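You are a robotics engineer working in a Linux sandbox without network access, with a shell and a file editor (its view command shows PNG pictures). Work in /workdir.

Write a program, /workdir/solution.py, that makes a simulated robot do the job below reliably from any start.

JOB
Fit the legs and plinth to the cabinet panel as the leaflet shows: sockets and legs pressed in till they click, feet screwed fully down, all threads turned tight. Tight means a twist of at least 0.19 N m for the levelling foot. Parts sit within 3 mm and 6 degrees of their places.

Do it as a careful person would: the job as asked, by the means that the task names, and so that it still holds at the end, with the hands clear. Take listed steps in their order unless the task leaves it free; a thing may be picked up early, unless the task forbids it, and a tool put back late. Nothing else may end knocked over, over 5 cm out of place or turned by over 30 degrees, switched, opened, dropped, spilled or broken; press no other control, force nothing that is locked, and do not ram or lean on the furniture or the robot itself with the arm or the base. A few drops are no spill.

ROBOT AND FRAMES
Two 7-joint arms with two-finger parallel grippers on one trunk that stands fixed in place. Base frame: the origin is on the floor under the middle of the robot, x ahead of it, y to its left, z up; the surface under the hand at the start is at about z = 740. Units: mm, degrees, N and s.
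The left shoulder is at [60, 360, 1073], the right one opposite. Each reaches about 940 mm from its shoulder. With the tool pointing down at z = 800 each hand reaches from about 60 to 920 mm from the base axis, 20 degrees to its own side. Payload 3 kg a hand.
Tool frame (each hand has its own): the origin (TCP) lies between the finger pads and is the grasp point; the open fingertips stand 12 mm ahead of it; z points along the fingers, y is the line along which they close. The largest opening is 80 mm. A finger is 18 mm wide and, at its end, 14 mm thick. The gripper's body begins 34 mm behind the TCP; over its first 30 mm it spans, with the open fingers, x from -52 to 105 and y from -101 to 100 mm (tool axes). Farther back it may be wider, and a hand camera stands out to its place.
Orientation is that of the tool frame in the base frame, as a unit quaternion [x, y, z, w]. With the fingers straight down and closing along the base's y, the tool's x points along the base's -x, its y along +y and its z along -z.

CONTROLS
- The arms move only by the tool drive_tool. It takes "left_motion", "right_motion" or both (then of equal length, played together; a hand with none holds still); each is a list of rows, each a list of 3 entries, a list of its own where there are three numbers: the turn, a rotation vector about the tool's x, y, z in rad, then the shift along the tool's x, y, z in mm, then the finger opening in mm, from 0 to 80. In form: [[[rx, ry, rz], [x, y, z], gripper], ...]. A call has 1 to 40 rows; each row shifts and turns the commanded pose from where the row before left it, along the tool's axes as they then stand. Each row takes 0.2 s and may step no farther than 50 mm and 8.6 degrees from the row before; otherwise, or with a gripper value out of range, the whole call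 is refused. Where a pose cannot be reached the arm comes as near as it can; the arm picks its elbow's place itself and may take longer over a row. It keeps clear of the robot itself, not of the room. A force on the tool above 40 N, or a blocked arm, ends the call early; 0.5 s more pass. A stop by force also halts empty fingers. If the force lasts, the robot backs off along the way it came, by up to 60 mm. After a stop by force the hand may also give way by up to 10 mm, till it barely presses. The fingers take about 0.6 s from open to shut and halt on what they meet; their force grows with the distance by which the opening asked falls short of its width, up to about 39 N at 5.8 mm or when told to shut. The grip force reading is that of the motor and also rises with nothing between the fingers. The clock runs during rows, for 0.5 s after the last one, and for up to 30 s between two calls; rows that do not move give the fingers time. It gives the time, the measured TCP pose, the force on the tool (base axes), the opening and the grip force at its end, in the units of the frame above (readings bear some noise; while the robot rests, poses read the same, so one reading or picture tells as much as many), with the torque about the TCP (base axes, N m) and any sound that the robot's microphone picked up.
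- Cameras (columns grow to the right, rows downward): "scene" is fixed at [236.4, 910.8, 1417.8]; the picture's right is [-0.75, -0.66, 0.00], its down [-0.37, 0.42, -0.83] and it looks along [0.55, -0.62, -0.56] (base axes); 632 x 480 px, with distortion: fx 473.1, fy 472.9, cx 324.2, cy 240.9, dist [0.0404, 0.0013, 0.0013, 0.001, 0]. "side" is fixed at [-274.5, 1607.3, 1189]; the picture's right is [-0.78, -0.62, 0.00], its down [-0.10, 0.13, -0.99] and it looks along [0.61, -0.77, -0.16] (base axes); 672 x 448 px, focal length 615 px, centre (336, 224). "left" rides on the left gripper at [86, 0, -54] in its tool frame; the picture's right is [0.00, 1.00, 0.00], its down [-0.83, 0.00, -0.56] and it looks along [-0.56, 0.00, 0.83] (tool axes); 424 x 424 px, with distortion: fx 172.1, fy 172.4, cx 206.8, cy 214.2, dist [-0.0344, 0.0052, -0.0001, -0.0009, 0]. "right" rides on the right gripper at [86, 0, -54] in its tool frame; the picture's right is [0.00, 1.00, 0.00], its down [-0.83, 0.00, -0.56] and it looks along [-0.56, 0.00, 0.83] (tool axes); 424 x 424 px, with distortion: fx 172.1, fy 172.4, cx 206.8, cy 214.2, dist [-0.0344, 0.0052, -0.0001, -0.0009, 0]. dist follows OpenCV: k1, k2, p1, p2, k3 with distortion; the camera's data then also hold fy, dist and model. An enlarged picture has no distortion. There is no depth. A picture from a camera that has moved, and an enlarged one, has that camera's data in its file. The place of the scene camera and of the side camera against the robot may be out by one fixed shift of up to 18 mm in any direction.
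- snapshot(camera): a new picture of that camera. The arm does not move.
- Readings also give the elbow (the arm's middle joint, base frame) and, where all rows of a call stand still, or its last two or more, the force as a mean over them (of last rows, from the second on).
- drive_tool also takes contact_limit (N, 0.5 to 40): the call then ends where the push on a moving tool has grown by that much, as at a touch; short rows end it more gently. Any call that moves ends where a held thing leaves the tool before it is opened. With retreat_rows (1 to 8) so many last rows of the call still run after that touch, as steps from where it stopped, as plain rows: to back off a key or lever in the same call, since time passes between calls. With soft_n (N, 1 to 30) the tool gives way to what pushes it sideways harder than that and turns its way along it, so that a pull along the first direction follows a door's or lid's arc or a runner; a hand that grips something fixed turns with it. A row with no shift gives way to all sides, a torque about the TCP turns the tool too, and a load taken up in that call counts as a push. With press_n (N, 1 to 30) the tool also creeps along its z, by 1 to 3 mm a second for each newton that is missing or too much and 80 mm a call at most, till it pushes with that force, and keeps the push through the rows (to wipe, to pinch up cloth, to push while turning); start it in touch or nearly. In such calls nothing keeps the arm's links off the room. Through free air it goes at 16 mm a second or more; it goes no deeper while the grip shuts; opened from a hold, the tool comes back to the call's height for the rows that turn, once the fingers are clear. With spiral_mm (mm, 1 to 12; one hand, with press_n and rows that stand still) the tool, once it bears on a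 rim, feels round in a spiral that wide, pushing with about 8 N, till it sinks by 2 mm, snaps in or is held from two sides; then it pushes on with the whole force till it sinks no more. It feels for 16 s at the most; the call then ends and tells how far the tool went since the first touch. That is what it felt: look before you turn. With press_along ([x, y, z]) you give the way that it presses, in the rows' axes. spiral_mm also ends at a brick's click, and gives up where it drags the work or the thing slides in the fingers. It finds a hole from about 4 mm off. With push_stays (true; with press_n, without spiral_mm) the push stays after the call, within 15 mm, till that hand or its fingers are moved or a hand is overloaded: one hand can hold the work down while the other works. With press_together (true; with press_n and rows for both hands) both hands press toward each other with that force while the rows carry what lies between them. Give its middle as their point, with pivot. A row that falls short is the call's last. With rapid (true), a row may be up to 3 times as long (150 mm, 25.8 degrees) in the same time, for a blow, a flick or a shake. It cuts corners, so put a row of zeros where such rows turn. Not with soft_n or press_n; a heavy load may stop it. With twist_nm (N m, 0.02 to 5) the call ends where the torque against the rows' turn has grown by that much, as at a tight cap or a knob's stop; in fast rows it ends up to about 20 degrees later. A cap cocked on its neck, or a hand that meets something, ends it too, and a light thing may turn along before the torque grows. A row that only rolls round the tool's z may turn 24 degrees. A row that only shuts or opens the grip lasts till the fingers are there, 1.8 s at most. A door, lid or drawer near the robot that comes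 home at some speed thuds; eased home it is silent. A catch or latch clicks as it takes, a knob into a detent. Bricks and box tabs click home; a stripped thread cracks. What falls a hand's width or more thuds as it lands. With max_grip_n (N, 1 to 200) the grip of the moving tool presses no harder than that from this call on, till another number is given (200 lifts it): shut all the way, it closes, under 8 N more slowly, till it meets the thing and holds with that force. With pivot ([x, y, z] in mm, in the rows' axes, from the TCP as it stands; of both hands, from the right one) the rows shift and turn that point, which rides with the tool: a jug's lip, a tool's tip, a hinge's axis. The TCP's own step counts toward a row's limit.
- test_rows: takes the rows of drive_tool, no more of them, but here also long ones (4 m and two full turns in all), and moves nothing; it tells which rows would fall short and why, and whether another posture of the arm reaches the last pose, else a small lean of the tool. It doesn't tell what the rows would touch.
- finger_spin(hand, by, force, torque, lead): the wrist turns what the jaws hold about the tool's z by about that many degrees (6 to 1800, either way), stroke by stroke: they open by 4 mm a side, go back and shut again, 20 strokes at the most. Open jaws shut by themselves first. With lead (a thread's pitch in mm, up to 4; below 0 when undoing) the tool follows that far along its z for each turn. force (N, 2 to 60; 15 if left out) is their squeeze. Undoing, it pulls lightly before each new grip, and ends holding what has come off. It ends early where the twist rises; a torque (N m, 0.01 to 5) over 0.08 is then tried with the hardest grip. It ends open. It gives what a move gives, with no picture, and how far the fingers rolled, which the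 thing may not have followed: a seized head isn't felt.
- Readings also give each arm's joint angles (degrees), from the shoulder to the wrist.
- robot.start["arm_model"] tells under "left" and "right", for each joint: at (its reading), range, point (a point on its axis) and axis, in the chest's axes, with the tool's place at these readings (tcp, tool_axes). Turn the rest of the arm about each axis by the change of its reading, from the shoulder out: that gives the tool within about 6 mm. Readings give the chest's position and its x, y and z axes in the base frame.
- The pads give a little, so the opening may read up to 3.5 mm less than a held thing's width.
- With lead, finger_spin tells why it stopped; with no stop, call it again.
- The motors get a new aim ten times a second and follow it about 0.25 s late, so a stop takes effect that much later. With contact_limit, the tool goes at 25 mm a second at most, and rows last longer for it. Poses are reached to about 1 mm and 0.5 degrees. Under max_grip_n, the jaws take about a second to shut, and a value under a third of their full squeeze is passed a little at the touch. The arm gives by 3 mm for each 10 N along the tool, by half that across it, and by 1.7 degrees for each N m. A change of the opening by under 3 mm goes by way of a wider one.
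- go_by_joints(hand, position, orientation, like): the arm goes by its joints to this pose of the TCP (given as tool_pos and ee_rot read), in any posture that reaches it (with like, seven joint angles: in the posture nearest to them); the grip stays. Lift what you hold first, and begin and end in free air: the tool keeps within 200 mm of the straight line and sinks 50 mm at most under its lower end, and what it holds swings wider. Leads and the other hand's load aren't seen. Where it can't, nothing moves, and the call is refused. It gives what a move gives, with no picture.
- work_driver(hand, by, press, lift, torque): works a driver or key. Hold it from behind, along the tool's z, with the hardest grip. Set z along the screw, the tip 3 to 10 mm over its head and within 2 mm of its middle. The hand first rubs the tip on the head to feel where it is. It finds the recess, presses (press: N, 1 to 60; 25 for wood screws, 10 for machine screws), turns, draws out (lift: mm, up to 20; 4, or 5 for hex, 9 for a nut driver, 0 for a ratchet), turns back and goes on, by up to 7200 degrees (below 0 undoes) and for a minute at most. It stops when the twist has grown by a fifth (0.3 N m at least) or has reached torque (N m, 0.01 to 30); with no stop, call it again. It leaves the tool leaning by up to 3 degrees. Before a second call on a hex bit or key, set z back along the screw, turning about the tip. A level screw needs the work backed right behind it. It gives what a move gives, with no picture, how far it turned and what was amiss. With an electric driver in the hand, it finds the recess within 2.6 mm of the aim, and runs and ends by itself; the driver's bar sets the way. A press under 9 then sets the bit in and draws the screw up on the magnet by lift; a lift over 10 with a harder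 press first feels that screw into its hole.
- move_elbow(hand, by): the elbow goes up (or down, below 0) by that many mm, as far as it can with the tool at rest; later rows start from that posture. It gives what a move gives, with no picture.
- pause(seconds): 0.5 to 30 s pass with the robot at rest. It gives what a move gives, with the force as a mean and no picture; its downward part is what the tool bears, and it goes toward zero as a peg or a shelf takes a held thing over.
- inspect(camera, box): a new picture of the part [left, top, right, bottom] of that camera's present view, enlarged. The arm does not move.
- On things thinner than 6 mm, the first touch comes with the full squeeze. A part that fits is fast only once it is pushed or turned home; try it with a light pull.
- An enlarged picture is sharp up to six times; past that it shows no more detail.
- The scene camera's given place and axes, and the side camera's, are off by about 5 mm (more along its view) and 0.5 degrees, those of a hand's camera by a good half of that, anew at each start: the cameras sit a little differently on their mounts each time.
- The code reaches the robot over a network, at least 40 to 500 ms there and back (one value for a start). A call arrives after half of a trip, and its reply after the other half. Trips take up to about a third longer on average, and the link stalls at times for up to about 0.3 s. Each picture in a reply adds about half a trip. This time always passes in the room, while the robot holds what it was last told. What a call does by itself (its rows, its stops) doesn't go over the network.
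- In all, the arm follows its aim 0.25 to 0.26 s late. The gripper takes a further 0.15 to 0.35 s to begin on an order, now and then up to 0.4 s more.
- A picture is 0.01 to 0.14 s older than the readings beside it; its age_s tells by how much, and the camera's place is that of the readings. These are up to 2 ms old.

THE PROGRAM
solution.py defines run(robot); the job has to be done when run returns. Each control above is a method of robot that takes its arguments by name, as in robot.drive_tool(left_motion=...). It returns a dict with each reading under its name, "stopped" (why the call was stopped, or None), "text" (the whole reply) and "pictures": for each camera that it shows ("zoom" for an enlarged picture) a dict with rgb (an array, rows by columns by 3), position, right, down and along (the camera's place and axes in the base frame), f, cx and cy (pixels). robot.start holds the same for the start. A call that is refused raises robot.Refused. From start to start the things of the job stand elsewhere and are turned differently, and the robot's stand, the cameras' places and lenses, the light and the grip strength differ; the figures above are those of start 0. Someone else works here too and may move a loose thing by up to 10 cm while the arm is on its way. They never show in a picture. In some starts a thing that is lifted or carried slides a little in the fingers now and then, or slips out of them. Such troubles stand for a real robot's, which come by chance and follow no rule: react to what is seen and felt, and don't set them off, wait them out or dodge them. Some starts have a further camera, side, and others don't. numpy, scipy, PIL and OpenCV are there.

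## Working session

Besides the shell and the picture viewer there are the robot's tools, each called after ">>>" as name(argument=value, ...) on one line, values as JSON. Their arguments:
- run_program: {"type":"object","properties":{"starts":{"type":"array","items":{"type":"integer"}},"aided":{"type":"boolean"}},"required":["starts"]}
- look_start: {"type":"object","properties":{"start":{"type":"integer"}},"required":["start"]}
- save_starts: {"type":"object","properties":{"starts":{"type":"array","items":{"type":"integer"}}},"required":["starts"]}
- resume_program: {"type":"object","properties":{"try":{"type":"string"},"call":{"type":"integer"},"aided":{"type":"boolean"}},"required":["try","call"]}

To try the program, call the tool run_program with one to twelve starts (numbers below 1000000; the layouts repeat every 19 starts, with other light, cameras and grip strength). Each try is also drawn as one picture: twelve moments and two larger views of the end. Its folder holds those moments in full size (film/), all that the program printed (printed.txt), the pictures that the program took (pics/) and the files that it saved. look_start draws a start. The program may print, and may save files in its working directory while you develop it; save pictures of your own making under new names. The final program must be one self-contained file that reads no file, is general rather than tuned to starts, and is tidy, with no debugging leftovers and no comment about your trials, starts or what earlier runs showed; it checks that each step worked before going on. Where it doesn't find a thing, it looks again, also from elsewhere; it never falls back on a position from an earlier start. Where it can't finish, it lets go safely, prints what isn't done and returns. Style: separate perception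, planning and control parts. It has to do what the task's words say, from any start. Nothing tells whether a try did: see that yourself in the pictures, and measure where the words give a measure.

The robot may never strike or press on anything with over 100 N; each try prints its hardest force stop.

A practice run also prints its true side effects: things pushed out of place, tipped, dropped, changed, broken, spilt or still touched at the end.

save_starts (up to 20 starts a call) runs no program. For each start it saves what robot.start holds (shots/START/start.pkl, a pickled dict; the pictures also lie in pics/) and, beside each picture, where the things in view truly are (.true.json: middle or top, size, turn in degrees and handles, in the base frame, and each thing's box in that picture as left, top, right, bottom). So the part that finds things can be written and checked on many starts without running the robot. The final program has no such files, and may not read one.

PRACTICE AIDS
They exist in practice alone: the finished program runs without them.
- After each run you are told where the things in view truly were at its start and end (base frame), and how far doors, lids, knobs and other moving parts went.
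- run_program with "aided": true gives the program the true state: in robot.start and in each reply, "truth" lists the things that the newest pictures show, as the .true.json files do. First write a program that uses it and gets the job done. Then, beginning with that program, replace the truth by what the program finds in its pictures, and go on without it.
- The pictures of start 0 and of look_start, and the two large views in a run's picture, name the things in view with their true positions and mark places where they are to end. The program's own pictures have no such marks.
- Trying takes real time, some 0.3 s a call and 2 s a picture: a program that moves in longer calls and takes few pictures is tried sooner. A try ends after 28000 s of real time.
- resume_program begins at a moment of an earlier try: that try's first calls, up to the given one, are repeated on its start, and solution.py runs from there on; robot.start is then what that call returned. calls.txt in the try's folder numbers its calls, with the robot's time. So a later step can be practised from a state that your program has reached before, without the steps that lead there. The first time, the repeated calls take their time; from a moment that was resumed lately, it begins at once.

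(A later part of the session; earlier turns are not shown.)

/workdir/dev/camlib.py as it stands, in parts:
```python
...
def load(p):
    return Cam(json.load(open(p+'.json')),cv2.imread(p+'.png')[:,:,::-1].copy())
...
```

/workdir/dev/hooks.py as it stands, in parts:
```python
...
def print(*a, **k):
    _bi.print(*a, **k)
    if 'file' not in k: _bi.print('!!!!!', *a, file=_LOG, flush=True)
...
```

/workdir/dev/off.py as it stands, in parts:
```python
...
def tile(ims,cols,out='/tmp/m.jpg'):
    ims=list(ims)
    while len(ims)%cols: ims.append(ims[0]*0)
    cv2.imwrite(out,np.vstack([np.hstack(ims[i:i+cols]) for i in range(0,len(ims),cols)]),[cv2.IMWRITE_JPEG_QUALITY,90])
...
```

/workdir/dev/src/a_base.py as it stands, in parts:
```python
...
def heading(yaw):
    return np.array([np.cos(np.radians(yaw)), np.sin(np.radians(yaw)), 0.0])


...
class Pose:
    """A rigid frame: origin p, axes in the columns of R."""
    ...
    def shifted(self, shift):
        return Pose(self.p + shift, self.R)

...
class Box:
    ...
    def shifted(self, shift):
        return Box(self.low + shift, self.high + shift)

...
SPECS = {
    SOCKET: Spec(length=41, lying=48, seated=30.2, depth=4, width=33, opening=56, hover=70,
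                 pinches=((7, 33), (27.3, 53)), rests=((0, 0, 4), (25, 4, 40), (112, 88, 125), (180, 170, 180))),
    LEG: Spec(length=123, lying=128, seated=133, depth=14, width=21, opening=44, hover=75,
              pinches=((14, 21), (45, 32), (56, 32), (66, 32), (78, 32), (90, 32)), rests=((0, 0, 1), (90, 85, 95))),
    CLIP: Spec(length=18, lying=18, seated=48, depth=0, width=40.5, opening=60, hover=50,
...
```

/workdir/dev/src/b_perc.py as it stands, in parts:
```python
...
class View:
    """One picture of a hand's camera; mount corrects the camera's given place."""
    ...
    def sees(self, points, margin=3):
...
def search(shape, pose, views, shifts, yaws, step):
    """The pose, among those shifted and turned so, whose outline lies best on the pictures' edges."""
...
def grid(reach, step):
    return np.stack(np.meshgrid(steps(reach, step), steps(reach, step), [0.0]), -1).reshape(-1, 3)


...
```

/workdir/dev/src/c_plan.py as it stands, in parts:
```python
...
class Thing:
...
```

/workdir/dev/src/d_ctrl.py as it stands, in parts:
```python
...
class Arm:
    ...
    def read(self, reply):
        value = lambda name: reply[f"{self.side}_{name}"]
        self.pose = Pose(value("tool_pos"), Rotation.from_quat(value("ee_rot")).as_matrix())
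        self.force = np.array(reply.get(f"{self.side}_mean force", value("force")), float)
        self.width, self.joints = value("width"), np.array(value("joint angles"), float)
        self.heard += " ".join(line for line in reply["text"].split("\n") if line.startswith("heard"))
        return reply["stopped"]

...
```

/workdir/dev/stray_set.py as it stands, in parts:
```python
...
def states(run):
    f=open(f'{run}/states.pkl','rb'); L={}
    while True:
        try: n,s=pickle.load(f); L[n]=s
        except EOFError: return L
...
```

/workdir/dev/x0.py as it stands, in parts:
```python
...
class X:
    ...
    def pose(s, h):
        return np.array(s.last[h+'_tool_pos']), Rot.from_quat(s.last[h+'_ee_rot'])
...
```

```bash
cd /workdir && sed -n 236,292p runs/042_start158/log.txt | cut -c1-330; ls runs/042_start158 runs/042_start158/pics | head -20; ls runs/042_start158/pics | wc -l; cat dev/off.py
```

```text
 234 l n8 [ 782.   311.1 1000. ] y4 l0.7 e[-0.6  0.4  0.1] a0.0 F[ 0.   0.2 -0.4] w29.2 j[-21,40,35,-24] 
 235 l n7 [ 658.3  195.1 1033.8] y-0 l0.0 e[-0.6  0.7  0.7] a0.4 F[ 0.7  0.4 -0.6] w29.2 j[-25,19,45,-15] 
 236   locate panel [689.65 193.28 757.77] d[-2.73 -1.78  0.  ] yaw179.6 dang0.1 tilt0.0 q0.65 est-true [-0.35 -1.72 -0.23] yaw -0.4 truetilt 0
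   TRUTH panel[690,195,749]y-180t0 clip[625,664,749]y-129t0 clip[598,-38,749]y-100t0 plinth[732,-207,816]y-90t0 socket[585,275,768]y0t0 tube[795,133,830]y-90t1 foot[697,-29,762]y-107t0 socket[795,275,768]y-180t0 tube[695,388,764]y3t79 foot[710,-126,762]y-91t0 socket[795,133,768]y-180t1 tube[765,530,806]y-90t0 foot[780,-34,762]y-
 238 l n9 [680. 450. 990.] y-40 l0.0 e[-1.6 -1.8  0.6] a0.3 F[ 0.3  0.1 -0.4] w80.0 j[-48,24,44,-19] 
 240 l n7 [780. 310. 990.] y-40 l0.0 e[1.  0.2 0.3] a0.2 F[ 0.  -0.1  1.8] w80.0 j[-24,42,39,-26] 
 242 l n8 [700. 130. 990.] y-40 l0.0 e[1.7 0.7 3.1] a0.1 F[0.2 0.  1. ] w80.0 j[-15,35,43,-26] 
 244 l n17 [ 600.  700. 1040.] y-0 l0.0 e[ 0.9  3.3 -4.4] a0.4 F[ 0.1 -0.4  0.9] w80.0 j[-58,20,29,-10] 
 245 r n13 [680. -90. 990.] y-40 l0.0 e[-0.6  2.3 -1.4] a0.2 F[-0.4 -0.2 -0.9] w79.9 j[21,27,4,-2] 
 247 r n6 [ 760. -190.  990.] y-40 l0.0 e[-0.4 -2.3 -1.4] a0.2 F[ 0.3 -0.1 -0.2] w79.9 j[13,35,1,0] 
 249 r n6 [ 640. -200.  990.] y-40 l0.0 e[-1.7  1.2 -1.1] a0.3 F[ 0.3 -0.2  0.7] w79.9 j[14,14,1,-1] 
   STRAYS leg [698. 364. 760.] [698. 424. 760.] [530. 253. 760.]
 252 r n11 [ 690. -480. 1040.] y-0 l0.0 e[ 0.4 -1.2 -0.7] a0.3 F[ 0.2  0.3 -0.8] w79.9 j[-6,18,-6,2] 
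 253 l n15 [680.4 460.5 961.9] y-80 l22.0 e[-0.3 -2.3  1.3] a0.1 F[ 0.2  0.3 -1. ] w80.0 j[-58,30,49,0] 
 255 l n15 [599.9 363.4 961.9] y0 l22.0 e[-0.7  0.3  0.7] a0.1 F[ 0.4 -0.1  0.1] w80.0 j[-39,2,38,-4] 
 257 l n15 [681.6 267.3 961.9] y80 l22.0 e[-0.2 -0.5 -0.6] a0.1 F[-0.3  0.  -0.2] w80.0 j[-10,24,27,-38] 
   TUMBLED leg [695.53 389.44 763.17] tilt 80.0 q 0.49 est-true [ 0.53  1.44 -0.83] yaw -0.9 truetilt 79
   stock plinth[ 731 -210  886]y-0t0 leg[841 528 868]y-1t0 leg[766 528 868]y-1t0 clip[600 -29 758]y-104t0 foot[780 -35 784]y0t0 foot[ 709 -126  784]y0t0 foot[696 -30 784]y0t0 foot[891 -45 784]y0t0 clip[630 670 758]y-128t0 leg[693 450 774]y2t80
   RELAY leg [696. 389. 763.] t80 ('L', 'y-88 l15', 32, 'play20 s0', '->', [690.0, 790.0, 863.0], 'y-88 l65', 0, 0) 11s
   PICK left leg [696. 389. 763.] 
 259 l n28 [694.6 415.6 841.6] y-88 l15.0 e[-2.   0.4 -2.6] a0.3 F[-0.2 -0.9  0.5] w51.8 j[-56,52,53,-34] 
 260   locate leg [693.61 447.64 773.87] d[ 0.16 -2.33  0.  ] yaw2.1 dang0.0 tilt80.0 q0.52 est-true [ 0.69 -0.89 -0.83] yaw -0.9 truetilt 79
 261 l n2 [695.  408.1 822.3] y-88 l15.0 e[ 0.8  0.3 -0.1] a0.3 F[-0.4 -0.2 -0.5] w51.8 j[-54,53,52,-35] 
 262 l n3 [695.1 405.3 811.7] y-88 l15.0 e[0.8 0.4 0.4] a0.3 F[-0.4 -0.9  0.2] w51.8 j[-53,54,51,-36] 
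 263 l n10 [695.5 392.5 764.1] y-88 l15.0 e[-0.9 -0.6 -0.2] a0.3 F[0.7 0.  0.2] w51.8 j[-50,59,47,-39] 6 
 264 l n2 [695.5 392.5 764.1] y-88 l15.0 e[-0.2 -0.8 -0.2] a0.3 F[0.  0.5 0.6] w40.0 j[-50,59,47,-39] row 1 (left hand): the force on the tool passed its limit at 40 N (the
!!!!! leg 1: the fingers did not close on the leg
 265 l n2 [695.3 391.7 763.9] y-88 l15.1 e[0. 0. 0.] a0.0 F[-0.1  0.   0.1] w51.7 j[-50,59,47,-39] 
 266 l n9 [695.3 391.7 883.9] y-88 l15.1 e[-1.5 -0.6  1.4] a0.0 F[ 0.6 -0.5 -0.7] w51.7 j[-56,47,57,-31] 
 267 l n18 [ 655.5  193.3 1033.8] y0 l0.0 e[-1.5 -0.7  1. ] a0.4 F[0.3 0.3 0.3] w51.7 j[-31,21,52,-19] 
 268   locate panel [689.92 193.73 757.77] d[0.27 0.45 0.  ] yaw179.6 dang0.0 tilt0.0 q0.64 est-true [-0.08 -1.27 -0.23] yaw -0.4 truetilt 0
   TRUTH panel[690,195,749]y-180t0 clip[625,664,749]y-129t0 clip[598,-38,749]y-100t0 plinth[732,-207,816]y-90t0 socket[585,275,768]y0t0 tube[795,133,830]y-90t1 foot[697,-29,762]y-107t0 socket[795,275,768]y-180t0 tube[695,388,764]y3t79 foot[710,-126,762]y-91t0 socket[795,133,768]y-180t1 tube[765,530,806]y-90t0 foot[780,-34,762]y-
 270 l n11 [ 660.  520. 1020.] y-0 l0.0 e[ 2.2  0.8 -0.2] a0.2 F[ 0.  -0.5 -0.9] w80.0 j[-55,21,44,-17] 
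 272 l n7 [ 760.  380. 1020.] y-0 l0.0 e[-0.8  0.3  1. ] a0.3 F[-0.2 -0.2  0.3] w80.0 j[-34,36,42,-25] 
 274 l n8 [ 680.  200. 1020.] y-0 l0.0 e[-0.4 -1.1  0.9] a0.3 F[-0.1 -0.1 -0.2] w80.0 j[-27,26,48,-21] 
 276 l n15 [ 600.  700. 1040.] y0 l0.0 e[-0.3  0.1 -4.8] a0.1 F[ 0.6 -0.2 -0.2] w80.0 j[-66,21,38,-15] 
 277 r n14 [ 660.  -20. 1020.] y-0 l0.0 e[0.5 2.2 1.7] a0.4 F[-0.3 -0.6  0.2] w79.9 j[23,28,8,-4] 
 279 r n6 [ 740. -120. 1020.] y-0 l0.0 e[-0.1 -0.6 -1.2] a0.1 F[0.  0.6 0.3] w79.9 j[15,34,6,-3] 
 281 r n6 [ 620. -130. 1020.] y-0 l0.0 e[ 1.2 -2.4 -0.7] a0.3 F[0.1 0.5 0.3] w79.9 j[15,13,7,-2] 
   STRAYS leg [698. 364. 760.] [698. 424. 760.]
 284 r n11 [ 690. -480. 1040.] y-0 l0.0 e[1.4 2.2 0.2] a0.1 F[ 0.1 -0.1 -0.3] w79.9 j[-6,18,-6,2] 
 285 l n15 [680.4 460.5 961.9] y-80 l22.0 e[ 0.2  0.2 -0.9] a0.1 F[-0.3  0.1 -0.6] w80.0 j[-65,36,57,-9] 
 287 l n15 [599.9 363.4 961.9] y0 l22.0 e[-1.9 -0.3  1. ] a0.2 F[0.9 0.1 0.4] w80.0 j[-49,2,48,-4] 
 289 l n15 [681.6 267.3 961.9] y80 l22.0 e[-0.4  0.3  0.8] a0.2 F[-0.2 -0.3  1.2] w80.0 j[-15,25,32,-40] 
   TUMBLED leg [695.55 388.55 763.16] tilt 79.3 q 0.5 est-true [ 0.55  0.55 -0.84] yaw -0.6 truetilt 79
   stock plinth[ 731 -210  886]y-0t0 leg[841 528 868]y-1t0 leg[766 528 868]y-1t0 clip[600 -29 758]y-104t0 foot[780 -35 784]y0t0 foot[ 709 -126  784]y0t0 foot[696 -30 784]y0t0 foot[891 -45 784]y0t0 clip[630 670 758]y-128t0 leg[693 449 775]y2t79
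   RELAY leg [696. 389. 763.] t79 ('L', 'y92 l30', 32, 'play20 s0', '->', [690.0, 790.0, 863.0], 'y92 l49', 0, 0) 13s
   PICK left leg [696. 389. 763.] 
 291 l n12 [693.3 446.5 838.7] y92 l30.0 e[ 1.5 -0.7 -1.4] a0.1 F[ 0.   0.1 -0.2] w51.9 j[-49,46,40,2] 
 292   locate leg [692.83 449.65 774.59] d[-0.34  0.72  0.  ] yaw2.4 dang0.0 tilt79.3 q0.42 est-true [ 0.21  1.26 -0.84] yaw -0.6 truetilt 79
 293 l n2 [693.3 437.3 821.3] y92 l30.0 e[0.4 0.5 1.3] a0.1 F[-0.2 -0.1  0.3] w51.9 j[-48,48,39,1] 
 294 l n3 [693.5 431.8 811.8] y92 l30.0 e[-0.   0.6  1.3] a0.2 F[ 0.5 -0.6 -0.2] w51.9 j[-47,48,39,1] 
 295 l n11 [694.6 405.5 766.2] y92 l30.0 e[-0.5 -1.1  1.4] a0.1 F[-0.3  0.1  0.7] w51.9 j[-43,53,37,1] 6 
 296 l n2 [694.6 405.5 766.2] y92 l30.0 e[ 0.3 -1.1  1.4] a0.1 F[0.2 0.4 0.4] w40.4 j[-43,53,36,1] row 1 (left hand): the force on the tool passed its limit at 40 N (the
!!!!! leg 1: the fingers did not close on the leg
 297 l n2 [694.9 404.4 767.6] y92 l29.9 e[0.  0.1 0.1] a0.0 F[ 0.  -0.1  0.2] w52.1 j[-43,53,36,1] 
 298 l n9 [694.9 404.4 887.6] y92 l29.9 e[-0.2 -0.3  0.9] a0.0 F[ 0.3 -0.4  0.1] w52.1 j[-48,40,43,5] 
runs/042_start158:
calls.txt
film
film.png
fits.pkl
log.txt
pics
printed.txt
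solution.py
states.pkl
views.pkl

runs/042_start158/pics:
000_left.json
000_left.png
000_right.json
000_right.png
000_scene.json
000_scene.png
000_side.json
290
import sys,glob,json,os,time
import numpy as np, cv2
np.set_printoptions(suppress=True,precision=2,linewidth=200)
_src=''.join(open(f).read() for f in sorted(glob.glob('/workdir/dev/src/[a-y]_*.py')))
exec(compile(_src,'sol','exec'),globals())
CAM=Pose([86,0,-54],np.array([[0,1,0],[-.827,0,-.562],[-.562,0,.827]]).T)
def loadview(f,mount=None,width=80):
    d=json.load(open(f[:-4]+'.json')); d['rgb']=cv2.imread(f)[:,:,::-1]
    g=Pose(d['position'],np.array([d['right'],d['down'],d['along']]).T)
    return View(d,g*CAM.inverse(),width,mount)
def pics(run,kind): return [f for f in sorted(glob.glob(f'{run}/pics/*_{kind}.png'),key=lambda f:int(os.path.basename(f).split('_')[0])) if not os.path.basename(f).startswith('000')]
def truth(s):
    seen={}
    for f in glob.glob(f'/workdir/shots/{s%19}/pics/*.true.json'):
        for t in json.load(open(f))['things']: seen[(t['name'],tuple(t['centre']))]=t
    return list(seen.values())
def overlay(view,items,scale=2,gamma=0.6,step=2.0):
    im=cv2.resize((255*(view.rgb/255)**gamma).astype(np.uint8)[:,:,::-1],None,fx=scale,fy=scale,interpolation=cv2.INTER_CUBIC).copy()
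    for shape,pose in items:
        _,px,_=project_outline(shape,pose,view,step)
        for u in px: cv2.circle(im,tuple(int(v) for v in np.round(((u+.5)*scale-.5)*16)),14,(0,0,255),-1,cv2.LINE_AA,4)
    return im
def tile(ims,cols,out='/tmp/m.jpg'):
    ims=list(ims)
    while len(ims)%cols: ims.append(ims[0]*0)
    cv2.imwrite(out,np.vstack([np.hstack(ims[i:i+cols]) for i in range(0,len(ims),cols)]),[cv2.IMWRITE_JPEG_QUALITY,90])
STARTS=(0,1,2,4,5,6,8,11,12,14,15,17)
```

```bash
cd /workdir && ls runs/042_start158/pics | grep -E '^(25[0-9]|26[0-2])' | grep png; sed -n 264p runs/042_start158/calls.txt | cut -c1-600; python - <<'E'
import pickle
f=open('/workdir/runs/042_start158/states.pkl','rb')
while True:
    try: n,s=pickle.load(f)
    except EOFError: break
print(n); 
for r in s['racks']: print(r[1][0], r[1][1][:,0], r[2])
E
```

```text
258_zoom.png
264 606.4 s drive_tool
leg 1
[736.58333333 428.66666667 739.7711314 ] [ 0.99995662 -0.0093143   0.        ] [(array([-147.25543346,  -32.        ,    0.        ]), array([147.25543346,  32.        ,   4.        ])), (array([-145.75543346,  -32.        ,    0.        ]), array([-138.75543346,   32.        ,   18.        ])), (array([-111.75543346,  -32.        ,    0.        ]), array([-104.75543346,   32.        ,   18.        ])), (array([-62.25181115, -32.        ,   0.        ]), array([-55.25181115,  32.        ,  18.        ])), (array([-28.25181115, -32.        ,   0.        ]), array([-21.25181115,  32.        ,  18.        ])), (array([ 21.25181115, -32.        ,   0.        ]), array([28.25181115, 32.        , 18.        ])), (array([ 55.25181115, -32.        ,   0.        ]), array([62.25181115, 32.        , 18.        ])), (array([104.75543346, -32.        ,   0.        ]), array([111.75543346,  32.        ,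  18.        ])), (array([138.75543346, -32.        ,   0.        ]), array([145.75543346,  32.        ,  18.        ]))]
[726.83333333 528.5        739.7711314 ] [ 0.99996142 -0.00878443  0.        ] [(array([-140.83772564,  -22.        ,    0.        ]), array([140.83772564,  22.        ,  25.        ]))]
[ 731.03070551 -209.92431957  739.7711314 ] [ 0.99998511 -0.00545617  0.        ] [(array([-77., -32.,   0.]), array([77., 32., 26.]))]
```

```bash
cd /workdir && ls runs/042_start158/pics | grep png | sort -n | sed -n '60,75p' | tr '\n' ' '; python - <<'E'
exec(open('/workdir/dev/off.py').read())
import pickle
f=open('/workdir/runs/042_start158/views.pkl','rb')
recs=[]
while True:
    try: recs.append(pickle.load(f))
    except EOFError: break
print([(r['kind'],r['n']) for r in recs])
r=[r for r in recs if r['kind']=='tumbled'][0]
ims=[cv2.resize(cv2.imdecode(v['png'],1)[:,:,::-1],(450,450)) for v in r['views']]
ims=[(255*(i/255)**0.6).astype(np.uint8) for i in ims]
tile(ims,3)
E
```

```text
282_right.png 284_right.png 285_left.png 289_zoom.png 291_zoom.png 293_zoom.png 296_zoom.png 304_left.png 305_scene.png 307_left.png 309_left.png 311_left.png 314_right.png 316_right.png 318_right.png 319_left.png [('strays', 251), ('tumbled', 258), ('strays', 283), ('tumbled', 290), ('strays', 315), ('tumbled', 322), ('strays', 347), ('tumbled', 354), ('strays', 379), ('tumbled', 386), ('strays', 411), ('tumbled', 418), ('strays', 443), ('tumbled', 450)]
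```

View /tmp/m.jpg

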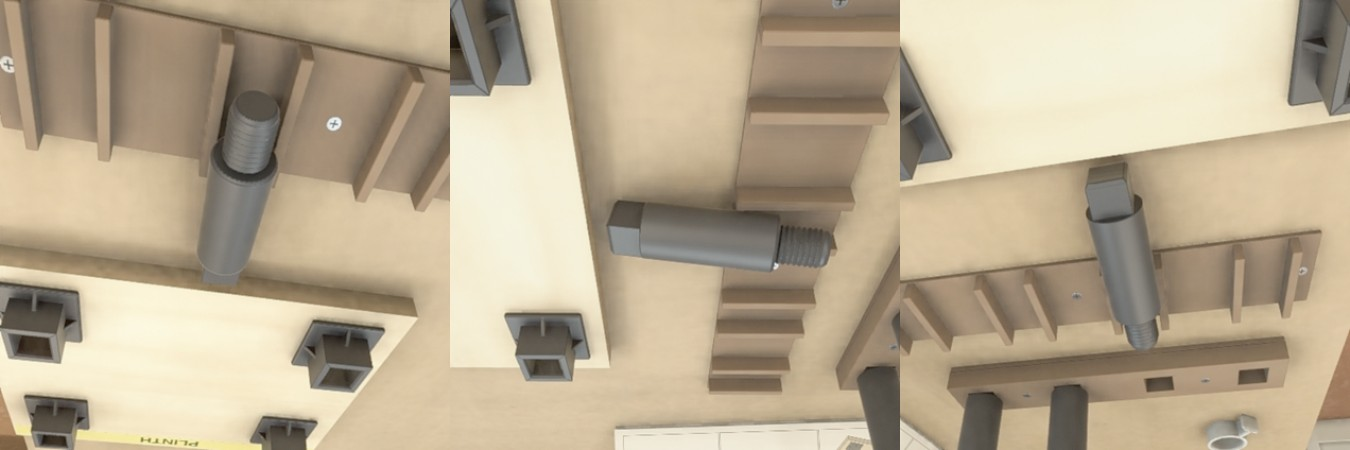

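```bash
cd /workdir && for s in 157 159; do echo == $s; n=$(grep -n 'DROP clip' runs/042_start$s/log.txt | cut -d: -f1 | tr '\n' ' '); echo $n; grep -n '!!!!!\|DROP\|STRAYS\|TUMBLED\|RELAY\|PICK\|locate clip\|=====' runs/042_start$s/log.txt | awk -F: -v n=${n%% *} '$1>=n-12' | cut -c1-170 | head -34; done
```

```text
== 157
304 476
293:===== clip 3 call 288 clock 734.5 cpu 59
294:   PICK left clip [587.   2. 749.] final
296: 290   locate clip [587.84   2.01 757.69] d[ 1.01 -0.16  0.  ] yaw-108.1 dang4.1 tilt0.0 q0.52 est-true [ 0.36 -0.6  -0.31] yaw -1.1 truetilt 0
304:   DROP clip [785.79 125.54 929.99] 22 24
306:!!!!! clip 3: the clip was let go
318:   STRAYS clip [965. 271. 760.] [ 788. -485.  760.] [ 902. -479.  760.] [796. 128. 776.]
323:   TUMBLED clip [986.44 252.89 761.02] tilt 75.2 q 0.09 est-true [189.72 134.48 -93.61] yaw 22.6 truetilt 16
328:   TUMBLED clip [ 790.36 -504.45  759.31] tilt 101.3 q -0.02 est-true [ 187.8  -366.97    7.75] yaw -24.1 truetilt 0
332:   TUMBLED clip [ 963.26 -524.22  759.92] tilt 81.3 q -0.2 est-true [ 367.15 -393.98    9.32] yaw -36.1 truetilt 0
337:   TUMBLED clip [782.14 138.28 768.23] tilt 4.9 q -0.17 est-true [-19.66  21.44 -94.39] yaw -42.4 truetilt 16
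340:!!!!! clip 3: a clip is not in sight
352:   STRAYS clip [965. 280. 760.] [798. 128. 776.]
357:   TUMBLED clip [991.48 251.4  763.06] tilt 75.9 q 0.09 est-true [193.73 133.37 -92.03] yaw 31.7 truetilt 16
361:   TUMBLED clip [798.06 129.69 780.84] tilt 93.0 q -0.13 est-true [  3.66   9.43 -73.21] yaw 40.1 truetilt 16
364:!!!!! clip 3: a clip is not in sight
376:   STRAYS clip [965. 283. 760.] [578. 128. 776.]
381:   TUMBLED clip [991.9  251.12 761.59] tilt 75.6 q 0.09 est-true [194.3  133.13 -93.46] yaw 29.8 truetilt 16
385:   TUMBLED clip [561.46 166.18 794.2 ] tilt 110.2 q -0.0 est-true [-236.29   45.78  -75.29] yaw -23.4 truetilt 16
388:!!!!! clip 3: a clip is not in sight
400:   STRAYS clip [965. 274. 760.] [ 791. -482.  760.] [ 905. -479.  760.] [563. 106. 776.]
405:   TUMBLED clip [986.66 252.41 760.61] tilt 74.7 q 0.1 est-true [190.02 134.04 -94.02] yaw 20.9 truetilt 16
410:   TUMBLED clip [ 791.61 -504.45  759.28] tilt 102.1 q -0.01 est-true [ 188.97 -366.94    7.96] yaw -24.3 truetilt 0
414:   TUMBLED clip [ 968.72 -529.1   762.69] tilt 60.0 q -0.25 est-true [ 373.98 -398.98   12.35] yaw -26.1 truetilt 0
419:   TUMBLED clip [529.54 117.02 760.7 ] tilt 109.2 q -0.01 est-true [-64.28 262.3   14.79] yaw -37.2 truetilt 0
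422:!!!!! clip 3: a clip is not in sight
434:   STRAYS clip [965. 277. 760.] [799. 273. 776.]
439:   TUMBLED clip [986.54 252.81 761.03] tilt 74.7 q 0.08 est-true [189.9  134.47 -93.61] yaw 20.8 truetilt 16
443:   TUMBLED clip [786.95 269.8  766.57] tilt 4.1 q -0.15 est-true [ -2.02 154.03 -94.92] yaw 29.9 truetilt 16
446:!!!!! clip 3: a clip is not in sight
458:   STRAYS clip [965. 268. 760.] [965. 334. 760.] [591. 254. 776.]
463:   TUMBLED clip [973.6  290.5  771.55] tilt 132.2 q 0.33 est-true [183.21 174.12 -95.07] yaw 34.0 truetilt 16
465:   RELAY clip [974. 291. 772.] t48 None 6s
466:   PICK left clip [ 590. -132.  749.] final
468: 528   locate clip [ 591.57 -131.44  757.69] d[1.07 0.06 0.  ] yaw-61.5 dang2.5 tilt0.0 q0.47 est-true [ 0.39 -0.47 -0.31] yaw 0.5 truetilt 0
== 159
360 395
350:   PICK left clip [ 603. -134.  749.] final
352: 340   locate clip [ 604.08 -134.15  757.85] d[1.25 0.01 0.  ] yaw-104.8 dang0.8 tilt0.0 q0.52 est-true [ 0.04  0.11 -0.15] yaw -0.8 truetilt 0
360:   DROP clip [592.98  90.21 915.05] 21 26
362:!!!!! clip 4: the clip was let go
374:   STRAYS clip [719.  10. 760.] [578.   1. 760.] [ 791. -479.  760.] [816. 128. 776.]
379:   TUMBLED clip [711.57  13.07 782.99] tilt 110.7 q 0.07 est-true [132.94   3.65  26.55] yaw -17.0 truetilt 180
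383:   TUMBLED clip [578.69   4.02 749.13] tilt 1.1 q 0.59 est-true [ 0.17 -0.12  0.06] yaw 0.4 truetilt 180
385:   PICK left clip [579.   4. 749.] final
387: 381   locate clip [578.25   4.19 758.13] d[-0.44  0.17  0.  ] yaw78.1 dang1.3 tilt0.0 q0.50 est-true [-0.1   0.02  0.13] yaw -0.9 truetilt 180
395:   DROP clip [583.03  63.88 870.73] 13 28
397:!!!!! clip 4: the clip was let go
409:   STRAYS clip [722.  13. 760.] [803. 280. 776.]
414:   TUMBLED clip [709.46  12.23 784.66] tilt 104.9 q 0.08 est-true [20.39 45.06 27.93] yaw 34.3 truetilt 180
418:   TUMBLED clip [787.94 275.67 779.02] tilt 109.2 q -0.13 est-true [ -8.44 148.23 -10.43] yaw -10.5 truetilt 0
420:!!!!! clip 4: a clip is not in sight
432:   STRAYS clip [722.  13. 760.] [959. 880. 760.] [599. 255. 776.]
437:   TUMBLED clip [713.44  18.86 782.87] tilt 86.9 q 0.1 est-true [24.67 50.53 26.  ] yaw -0.3 truetilt 180
441:   TUMBLED clip [967.63 910.24 758.72] tilt 91.2 q 0.12 est-true [176.29 783.29 -35.97] yaw -0.7 truetilt 0
445:   TUMBLED clip [581.53 276.06 778.16] tilt 90.1 q -0.11 est-true [-217.61  148.36  -10.87] yaw -12.7 truetilt 0
447:!!!!! clip 4: a clip is not in sight
459:   STRAYS clip [710.  10. 760.] [ 905. -479.  760.] [ 788. -482.  760.] [816. 128. 776.]
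464:   TUMBLED clip [712.64  15.66 779.71] tilt 97.8 q 0.09 est-true [22.9  47.74 22.78] yaw -42.2 truetilt 180
469:   TUMBLED clip [ 969.53 -527.7   753.73] tilt 156.3 q -0.24 est-true [ 276.95 -504.27    4.54] yaw 42.1 truetilt 180
473:   TUMBLED clip [ 753.33 -501.06  777.4 ] tilt 101.3 q -0.07 est-true [  66.23 -471.51   21.09] yaw 34.4 truetilt 180
478:   TUMBLED clip [798.58 139.04 795.76] tilt 116.0 q -0.1 est-true [ 0.92  8.03 -8.02] yaw 17.5 truetilt 0
480:!!!!! clip 4: a clip is not in sight
492:   STRAYS clip [722.  13. 760.] [801. 280. 776.]
497:   TUMBLED clip [710.05  12.41 784.66] tilt 104.8 q 0.09 est-true [20.99 45.23 27.92] yaw 33.6 truetilt 180
501:   TUMBLED clip [802.19 285.42 780.83] tilt 89.2 q -0.09 est-true [  2.75 158.34  -8.19] yaw 10.3 truetilt 0
503:!!!!! clip 4: a clip is not in sight
515:   STRAYS clip [722.  13. 760.] [950. 877. 760.] [599. 255. 776.]
520:   TUMBLED clip [709.98  11.95 784.49] tilt 105.4 q 0.09 est-true [20.88 44.87 27.78] yaw 35.8 truetilt 180
524:   TUMBLED clip [947.77 910.6  774.25] tilt 91.3 q 0.12 est-true [149.86 783.42 -30.67] yaw -10.6 truetilt 0
528:   TUMBLED clip [582.28 273.76 782.67] tilt 87.7 q -0.1 est-true [-216.29  147.41   -6.36] yaw -35.0 truetilt 0
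```

```bash
cd /workdir && grep -n 'TRUTH\|stock' runs/042_start159/log.txt | sed -n '1,9p' | python -c "
import sys,re
for l in sys.stdin: print(l.split(':')[0], *re.findall(r'(?:foot|clip)\[[^\]]*\]\S*', l))"; python - <<'E'
exec(open('/workdir/dev/off.py').read())
import pickle
f=open('/workdir/runs/042_start159/views.pkl','rb')
recs=[]
while True:
    try: recs.append(pickle.load(f))
    except EOFError: break
r=[r for r in recs if r['kind']=='strays' and r['n']>395][0]
print([(t[0],t[1][0].round()) for t in r['state']['loose']])
ims=[cv2.resize(cv2.imdecode(v['png'],1)[:,:,::-1],(424,424)) for v in r['views']][3:6]
ims=[(255*(i/255)**0.7).astype(np.uint8) for i in ims]
tile(ims,3)
E
```

```text
59 clip[619,-12,749]y-119t0 clip[602,-142,749]y-104t0 foot[695,-40,762]y-90t0 foot[680,-131,762]y-97t0 foot[827,-29,762]y-85t0 foot[841,-113,762]y-86t0
67 clip[622  -5 758]y-120t0 clip[ 603 -134  758]y-104t0 foot[694 -41 784]y0t0 foot[826 -29 784]y0t0 foot[ 680 -131  784]y0t0 foot[ 840 -114  784]y0t0
366 clip[799,127,797]y-89t0 clip[580,12,749]y79t180 foot[716,11,762]y-98t0 foot[630,671,762]y-95t0 foot[827,-29,762]y-85t0 foot[841,-113,762]y-86t0
384 foot[694 -41 784]y0t0 foot[826 -29 784]y0t0 foot[ 840 -114  784]y0t0 foot[630 670 784]y-0t0 clip[579   4 758]y79t0
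401 clip[799,127,797]y-89t0 clip[690,-31,749]y29t180 foot[716,11,762]y-98t0 foot[630,671,762]y-95t0 foot[827,-29,762]y-85t0 foot[841,-113,762]y-86t0
424 clip[799,127,797]y-89t0 clip[690,-31,749]y29t180 foot[716,11,762]y-98t0 foot[630,671,762]y-95t0 foot[827,-29,762]y-85t0 foot[841,-113,762]y-86t0
451 clip[799,127,797]y-89t0 clip[690,-31,749]y29t180 foot[716,11,762]y-98t0 foot[630,671,762]y-95t0 foot[827,-29,762]y-85t0 foot[841,-113,762]y-86t0
484 clip[799,127,797]y-89t0 clip[690,-31,749]y29t180 foot[716,11,762]y-98t0 foot[630,671,762]y-95t0 foot[827,-29,762]y-85t0 foot[841,-113,762]y-86t0
507 clip[799,127,797]y-89t0 clip[690,-31,749]y29t180 foot[716,11,762]y-98t0 foot[630,671,762]y-95t0 foot[827,-29,762]y-85t0 foot[841,-113,762]y-86t0
[('plinth', array([ 732., -211.,  885.])), ('foot', array([694., -41., 784.])), ('foot', array([826., -29., 784.])), ('foot', array([ 840., -114.,  784.])), ('foot', array([630., 670., 784.]))]
```

View /tmp/m.jpg

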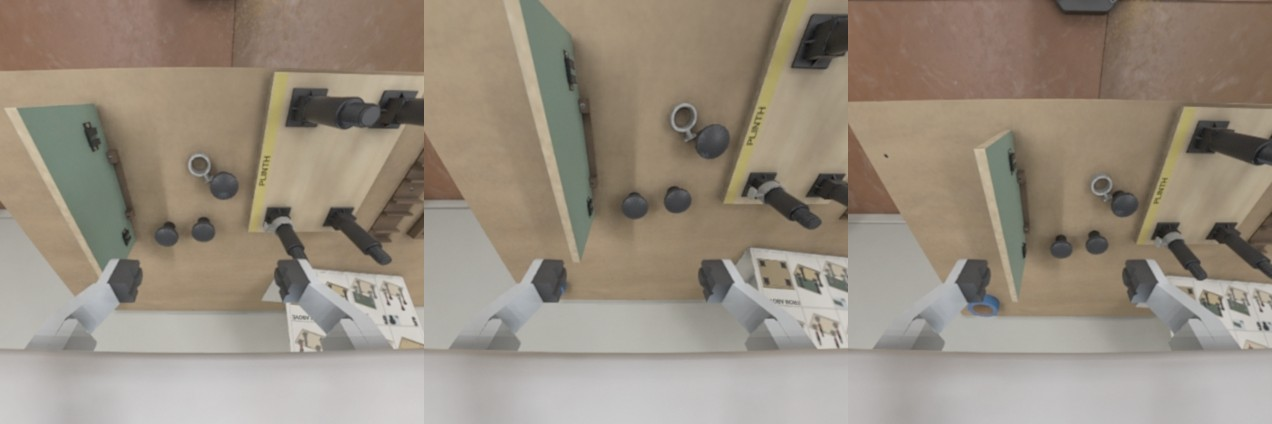

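```bash
cd /workdir && cat dev/stray_set.py | head -40
```

```text
exec(open('/workdir/dev/off.py').read())
import pickle,re
SH={s.name:s for s in SPECS}; NM={'tube':'leg'}
def states(run):
    f=open(f'{run}/states.pkl','rb'); L={}
    while True:
        try: n,s=pickle.load(f); L[n]=s
        except EOFError: return L
def events(run):
    S=states(run); step=None; out=[]; tr=None; poses=[]
    P=[(f,json.load(open(f[:-4]+'.json'))) for f in sorted(pics(run,'left')+pics(run,'right'))]
    used=0; last=None; lost=None
    for l in open(f'{run}/log.txt'):
        if l.startswith('====='): step=l[6:l.index(' call')]
        m=re.match(r'\s*\d+ ([lr]) n\d+ \[(.*?)\] y(\S+) l\S+ e\[(.*?)\]',l)
        if m:
            p=np.array(m.group(2).split(),float); poses.append((m.group(1),p,float(m.group(3)))); last=p+np.array(m.group(4).split(),float)
        if l.startswith('!!!!!') and 'in sight' not in l: lost=last
        if 'TRUTH' in l:
            tr=[(NM.get(a,a),np.array(b.split(','),float),float(c),float(d)) for a,b,c,d in re.findall(r'(\w+)\[(.*?)\]y(\S+?)t(\S+)',l)]; poses=[]
        if 'STRAYS' in l and step in S and S[step]['panel']:
            shape=SH[l.split()[1]]; st=S[step]; b=Bench(); b.panel=Pose(*st['panel'])
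            pan=[t for t in tr if t[0]=='panel'][0]
            if apart(pan[1],b.panel.p)>15: continue
            b.fitted={(SH[s],k):Pose(*p) for s,k,p in st['fitted']}
            b.racks=[Thing(Shape('rack',[block(-t[2][0],-t[2][1],t[2][2],0)]),Pose(*t[1])) for t in st['racks']]
            b.loose=[Thing(SH[t[0]],Pose(*t[1])) for t in st['loose']]
            b.loose=[t for t in b.loose if any(n==t.shape.name and np.linalg.norm(c-t.middle)<14 for n,c,_,_ in tr)]
            miss=[(c,t) for n,c,_,t in tr if n==shape.name and not any(k.shape is shape and np.linalg.norm(c-k.middle)<14 for k in b.obstacles())]
            if not miss:
                k=min((k for k in b.loose if k.shape is shape),key=lambda k:apart(k.middle,lost)); b.loose.remove(k); miss=[(k.middle,0)]
            views=[]
            look=[q for q in poses if q[1][2] in (990,1020)][-6:]
            for side,p,yaw in look:
                cam=tool_pose(p,yaw)(CAMERA_PLACE)
                for i in range(used,len(P)):
                    if np.linalg.norm(np.array(P[i][1]['position'])-cam)<9 and (i>8):
                        sd='left' if side=='l' else 'right'
                        v=loadview(P[i][0],Pose(*st['arms'][sd][1])); v.name=P[i][0]; views.append(v); used=i+1; break
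            for v in views: v.screens+=[(t.shape,t.pose) for t in b.obstacles() if t.shape in SPECS]
```

```bash
cd /workdir && cat > dev/there_set.py <<'E'
exec(open('/workdir/dev/off.py').read())
import pickle
SH={s.name:s for s in SPECS}
def load(path):
    f=open(path,'rb')
    while True:
        try: yield pickle.load(f)
        except Exception: return
def mkview(v):
    g=Pose(*v['given'])
    V=View(dict(rgb=cv2.imdecode(v['png'],1),right=g.R[:,0],down=g.R[:,1],along=g.R[:,2],position=g.p,f=v['f'][0],fy=v['f'][1],cx=v['c'][0],cy=v['c'][1],dist=v['dist']),Pose(*v['tool']),80)
    V.camera=Pose(*v['cam']); return V
def cases(limit=3):
  for path in sorted(glob.glob('/workdir/runs/0[34]*/views.pkl')):
    k=0
    for r in load(path):
        if r['kind']!='strays' or not r.get('truth') or k>=limit: continue
        k+=1
        st=r['state']; pan=Pose(*st['panel']); views=[mkview(v) for v in r['views']]
        for v in views: v.screens+=[(SH[s],pan*Pose(*p)) for s,_,p in st['fitted']]
        yield path,r,views
if __name__=='__main__':
    rng=np.random.default_rng(0); out=[]
    for path,r,views in cases(2):
        T=r['truth']
        for t in r['state']['loose']:
            if t[0]=='plinth': continue
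            shape=SH[t[0]]; pose=Pose(*t[1]); n={'leg':'tube'}.get(t[0],t[0])
            C=np.array([x['centre'] for x in T if n in x['name']]).reshape(-1,3)
            if not len(C): continue
            trials=[pose]+([pose.shifted(heading(rng.uniform(0,360))*rng.uniform(20,100)) for _ in range(3)] if t[0] in('foot','clip') else [])
            for i,p in enumerate(trials):
                d=np.linalg.norm(C-Thing(shape,p).middle,axis=1).min()
                if t[0]=='clip': d=np.linalg.norm(C-p([8,0,-9]),axis=1).min()
                vs=[v for v in views if v.sees(p(shape.points)).mean()>0.7]
                sc=[search(shape,p,[v],grid(3,1),(0,),1.0)[1] for v in vs]
                j=search(shape,p,vs,grid(4,1),(0,),1.0)[1] if vs else None
                out.append((path.split('/')[-2],t[0],i,d,sc,j,p.p))
    pickle.dump(out,open('/tmp/there.pkl','wb'))
E
time OMP_NUM_THREADS=1 python dev/there_set.py && python - <<'E'
import pickle,numpy as np
o=pickle.load(open('/tmp/there.pkl','rb'))
for sh in ('foot','clip','leg','socket'):
    P=[x for x in o if x[1]==sh and x[3]<6 and x[4]]; N=[x for x in o if x[1]==sh and x[3]>14 and x[4]]
    print(sh,len(P),len(N),'unseen',sum(1 for x in o if x[1]==sh and x[3]<6 and not x[4]))
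    for nm,f in dict(max=lambda x:max(x[4]),mean=lambda x:np.mean(x[4]),med=lambda x:np.median(x[4]),top2=lambda x:np.mean(sorted(x[4])[-2:]),joint=lambda x:x[5]).items():
        print('  ',nm,'pos',np.percentile([f(x) for x in P],[0,1,5,50]).round(2),'neg',np.percentile([f(x) for x in N],[50,90,95,99,100]).round(2) if N else '')
E
```

```text
foot 118 360 unseen 1
   max pos [0.61 0.62 0.64 0.7 ] neg [0.07 0.16 0.2  0.28 0.34]
   mean pos [0.46 0.54 0.58 0.66] neg [0.02 0.07 0.1  0.15 0.21]
   med pos [0.49 0.58 0.61 0.68] neg [0.02 0.08 0.1  0.17 0.24]
   top2 pos [0.61 0.62 0.64 0.69] neg [0.05 0.13 0.15 0.24 0.28]
   joint pos [0.46 0.5  0.54 0.65] neg [0.02 0.07 0.09 0.14 0.19]
clip 41 129 unseen 0
   max pos [0.45 0.46 0.5  0.61] neg [0.05 0.12 0.15 0.2  0.31]
   mean pos [0.32 0.37 0.46 0.52] neg [0.02 0.07 0.07 0.1  0.14]
   med pos [0.34 0.38 0.45 0.53] neg [0.02 0.07 0.07 0.09 0.13]
   top2 pos [0.43 0.45 0.5  0.59] neg [0.04 0.1  0.13 0.17 0.2 ]
   joint pos [0.32 0.36 0.43 0.51] neg [0.02 0.06 0.07 0.1  0.14]
leg 61 0 unseen 0
   max pos [0.4  0.4  0.46 0.58] neg 
   mean pos [0.4  0.4  0.44 0.53] neg 
   med pos [0.4  0.4  0.44 0.53] neg 
   top2 pos [0.4  0.4  0.44 0.55] neg 
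   joint pos [0.4  0.4  0.43 0.52] neg 
socket 15 0 unseen 0
   max pos [0.48 0.48 0.49 0.52] neg 
   mean pos [0.43 0.43 0.43 0.46] neg 
   med pos [0.42 0.43 0.43 0.47] neg 
   top2 pos [0.47 0.47 0.47 0.5 ] neg 
   joint pos [0.41 0.41 0.42 0.45] neg 
real	1m4.331s
user	1m0.311s
sys	0m0.400s
```

```bash
cd /workdir && python - <<'E'
import pickle,numpy as np
o=pickle.load(open('/tmp/there.pkl','rb'))
for x in o:
    if x[2]==0 and x[3]>6: print(x[0],x[1],round(x[3]),np.round(x[4],2),x[5] and round(x[5],2),x[6].round())
E
sed -n '366p;384p' runs/042_start159/log.txt | cut -c1-700
```

```text
037_start151 clip 14 [0.27 0.43 0.48 0.49] 0.38 [ 580. -138.  758.]
037_start151 clip 14 [0.49 0.48 0.54] 0.51 [ 580. -138.  758.]
042_start159 foot 56 [ 0.06  0.07 -0.01  0.02  0.02] 0.02 [694. -41. 784.]
042_start159 foot 56 [0.08 0.13 0.34 0.07] 0.15 [694. -41. 784.]
   TRUTH panel[694,198,749]y-180t0 clip[799,127,797]y-89t0 clip[580,12,749]y79t180 plinth[732,-207,816]y-90t0 socket[589,277,768]y0t0 tube[799,136,830]y-90t0 foot[716,11,762]y-98t0 socket[799,278,768]y-180t0 tube[799,278,830]y-89t0 foot[630,671,762]y-95t0 socket[799,136,768]y-180t0 tube[589,135,830]y-90t0 foot[827,-29,762]y-85t0 socket[589,135,768]y-180t0 tube[588,278,830]y-91t0 foot[841,-113,762]y-86t0
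   stock plinth[ 732 -211  885]y0t0 foot[694 -41 784]y0t0 foot[826 -29 784]y0t0 foot[ 840 -114  784]y0t0 foot[630 670 784]y-0t0 clip[579   4 758]y79t0
```

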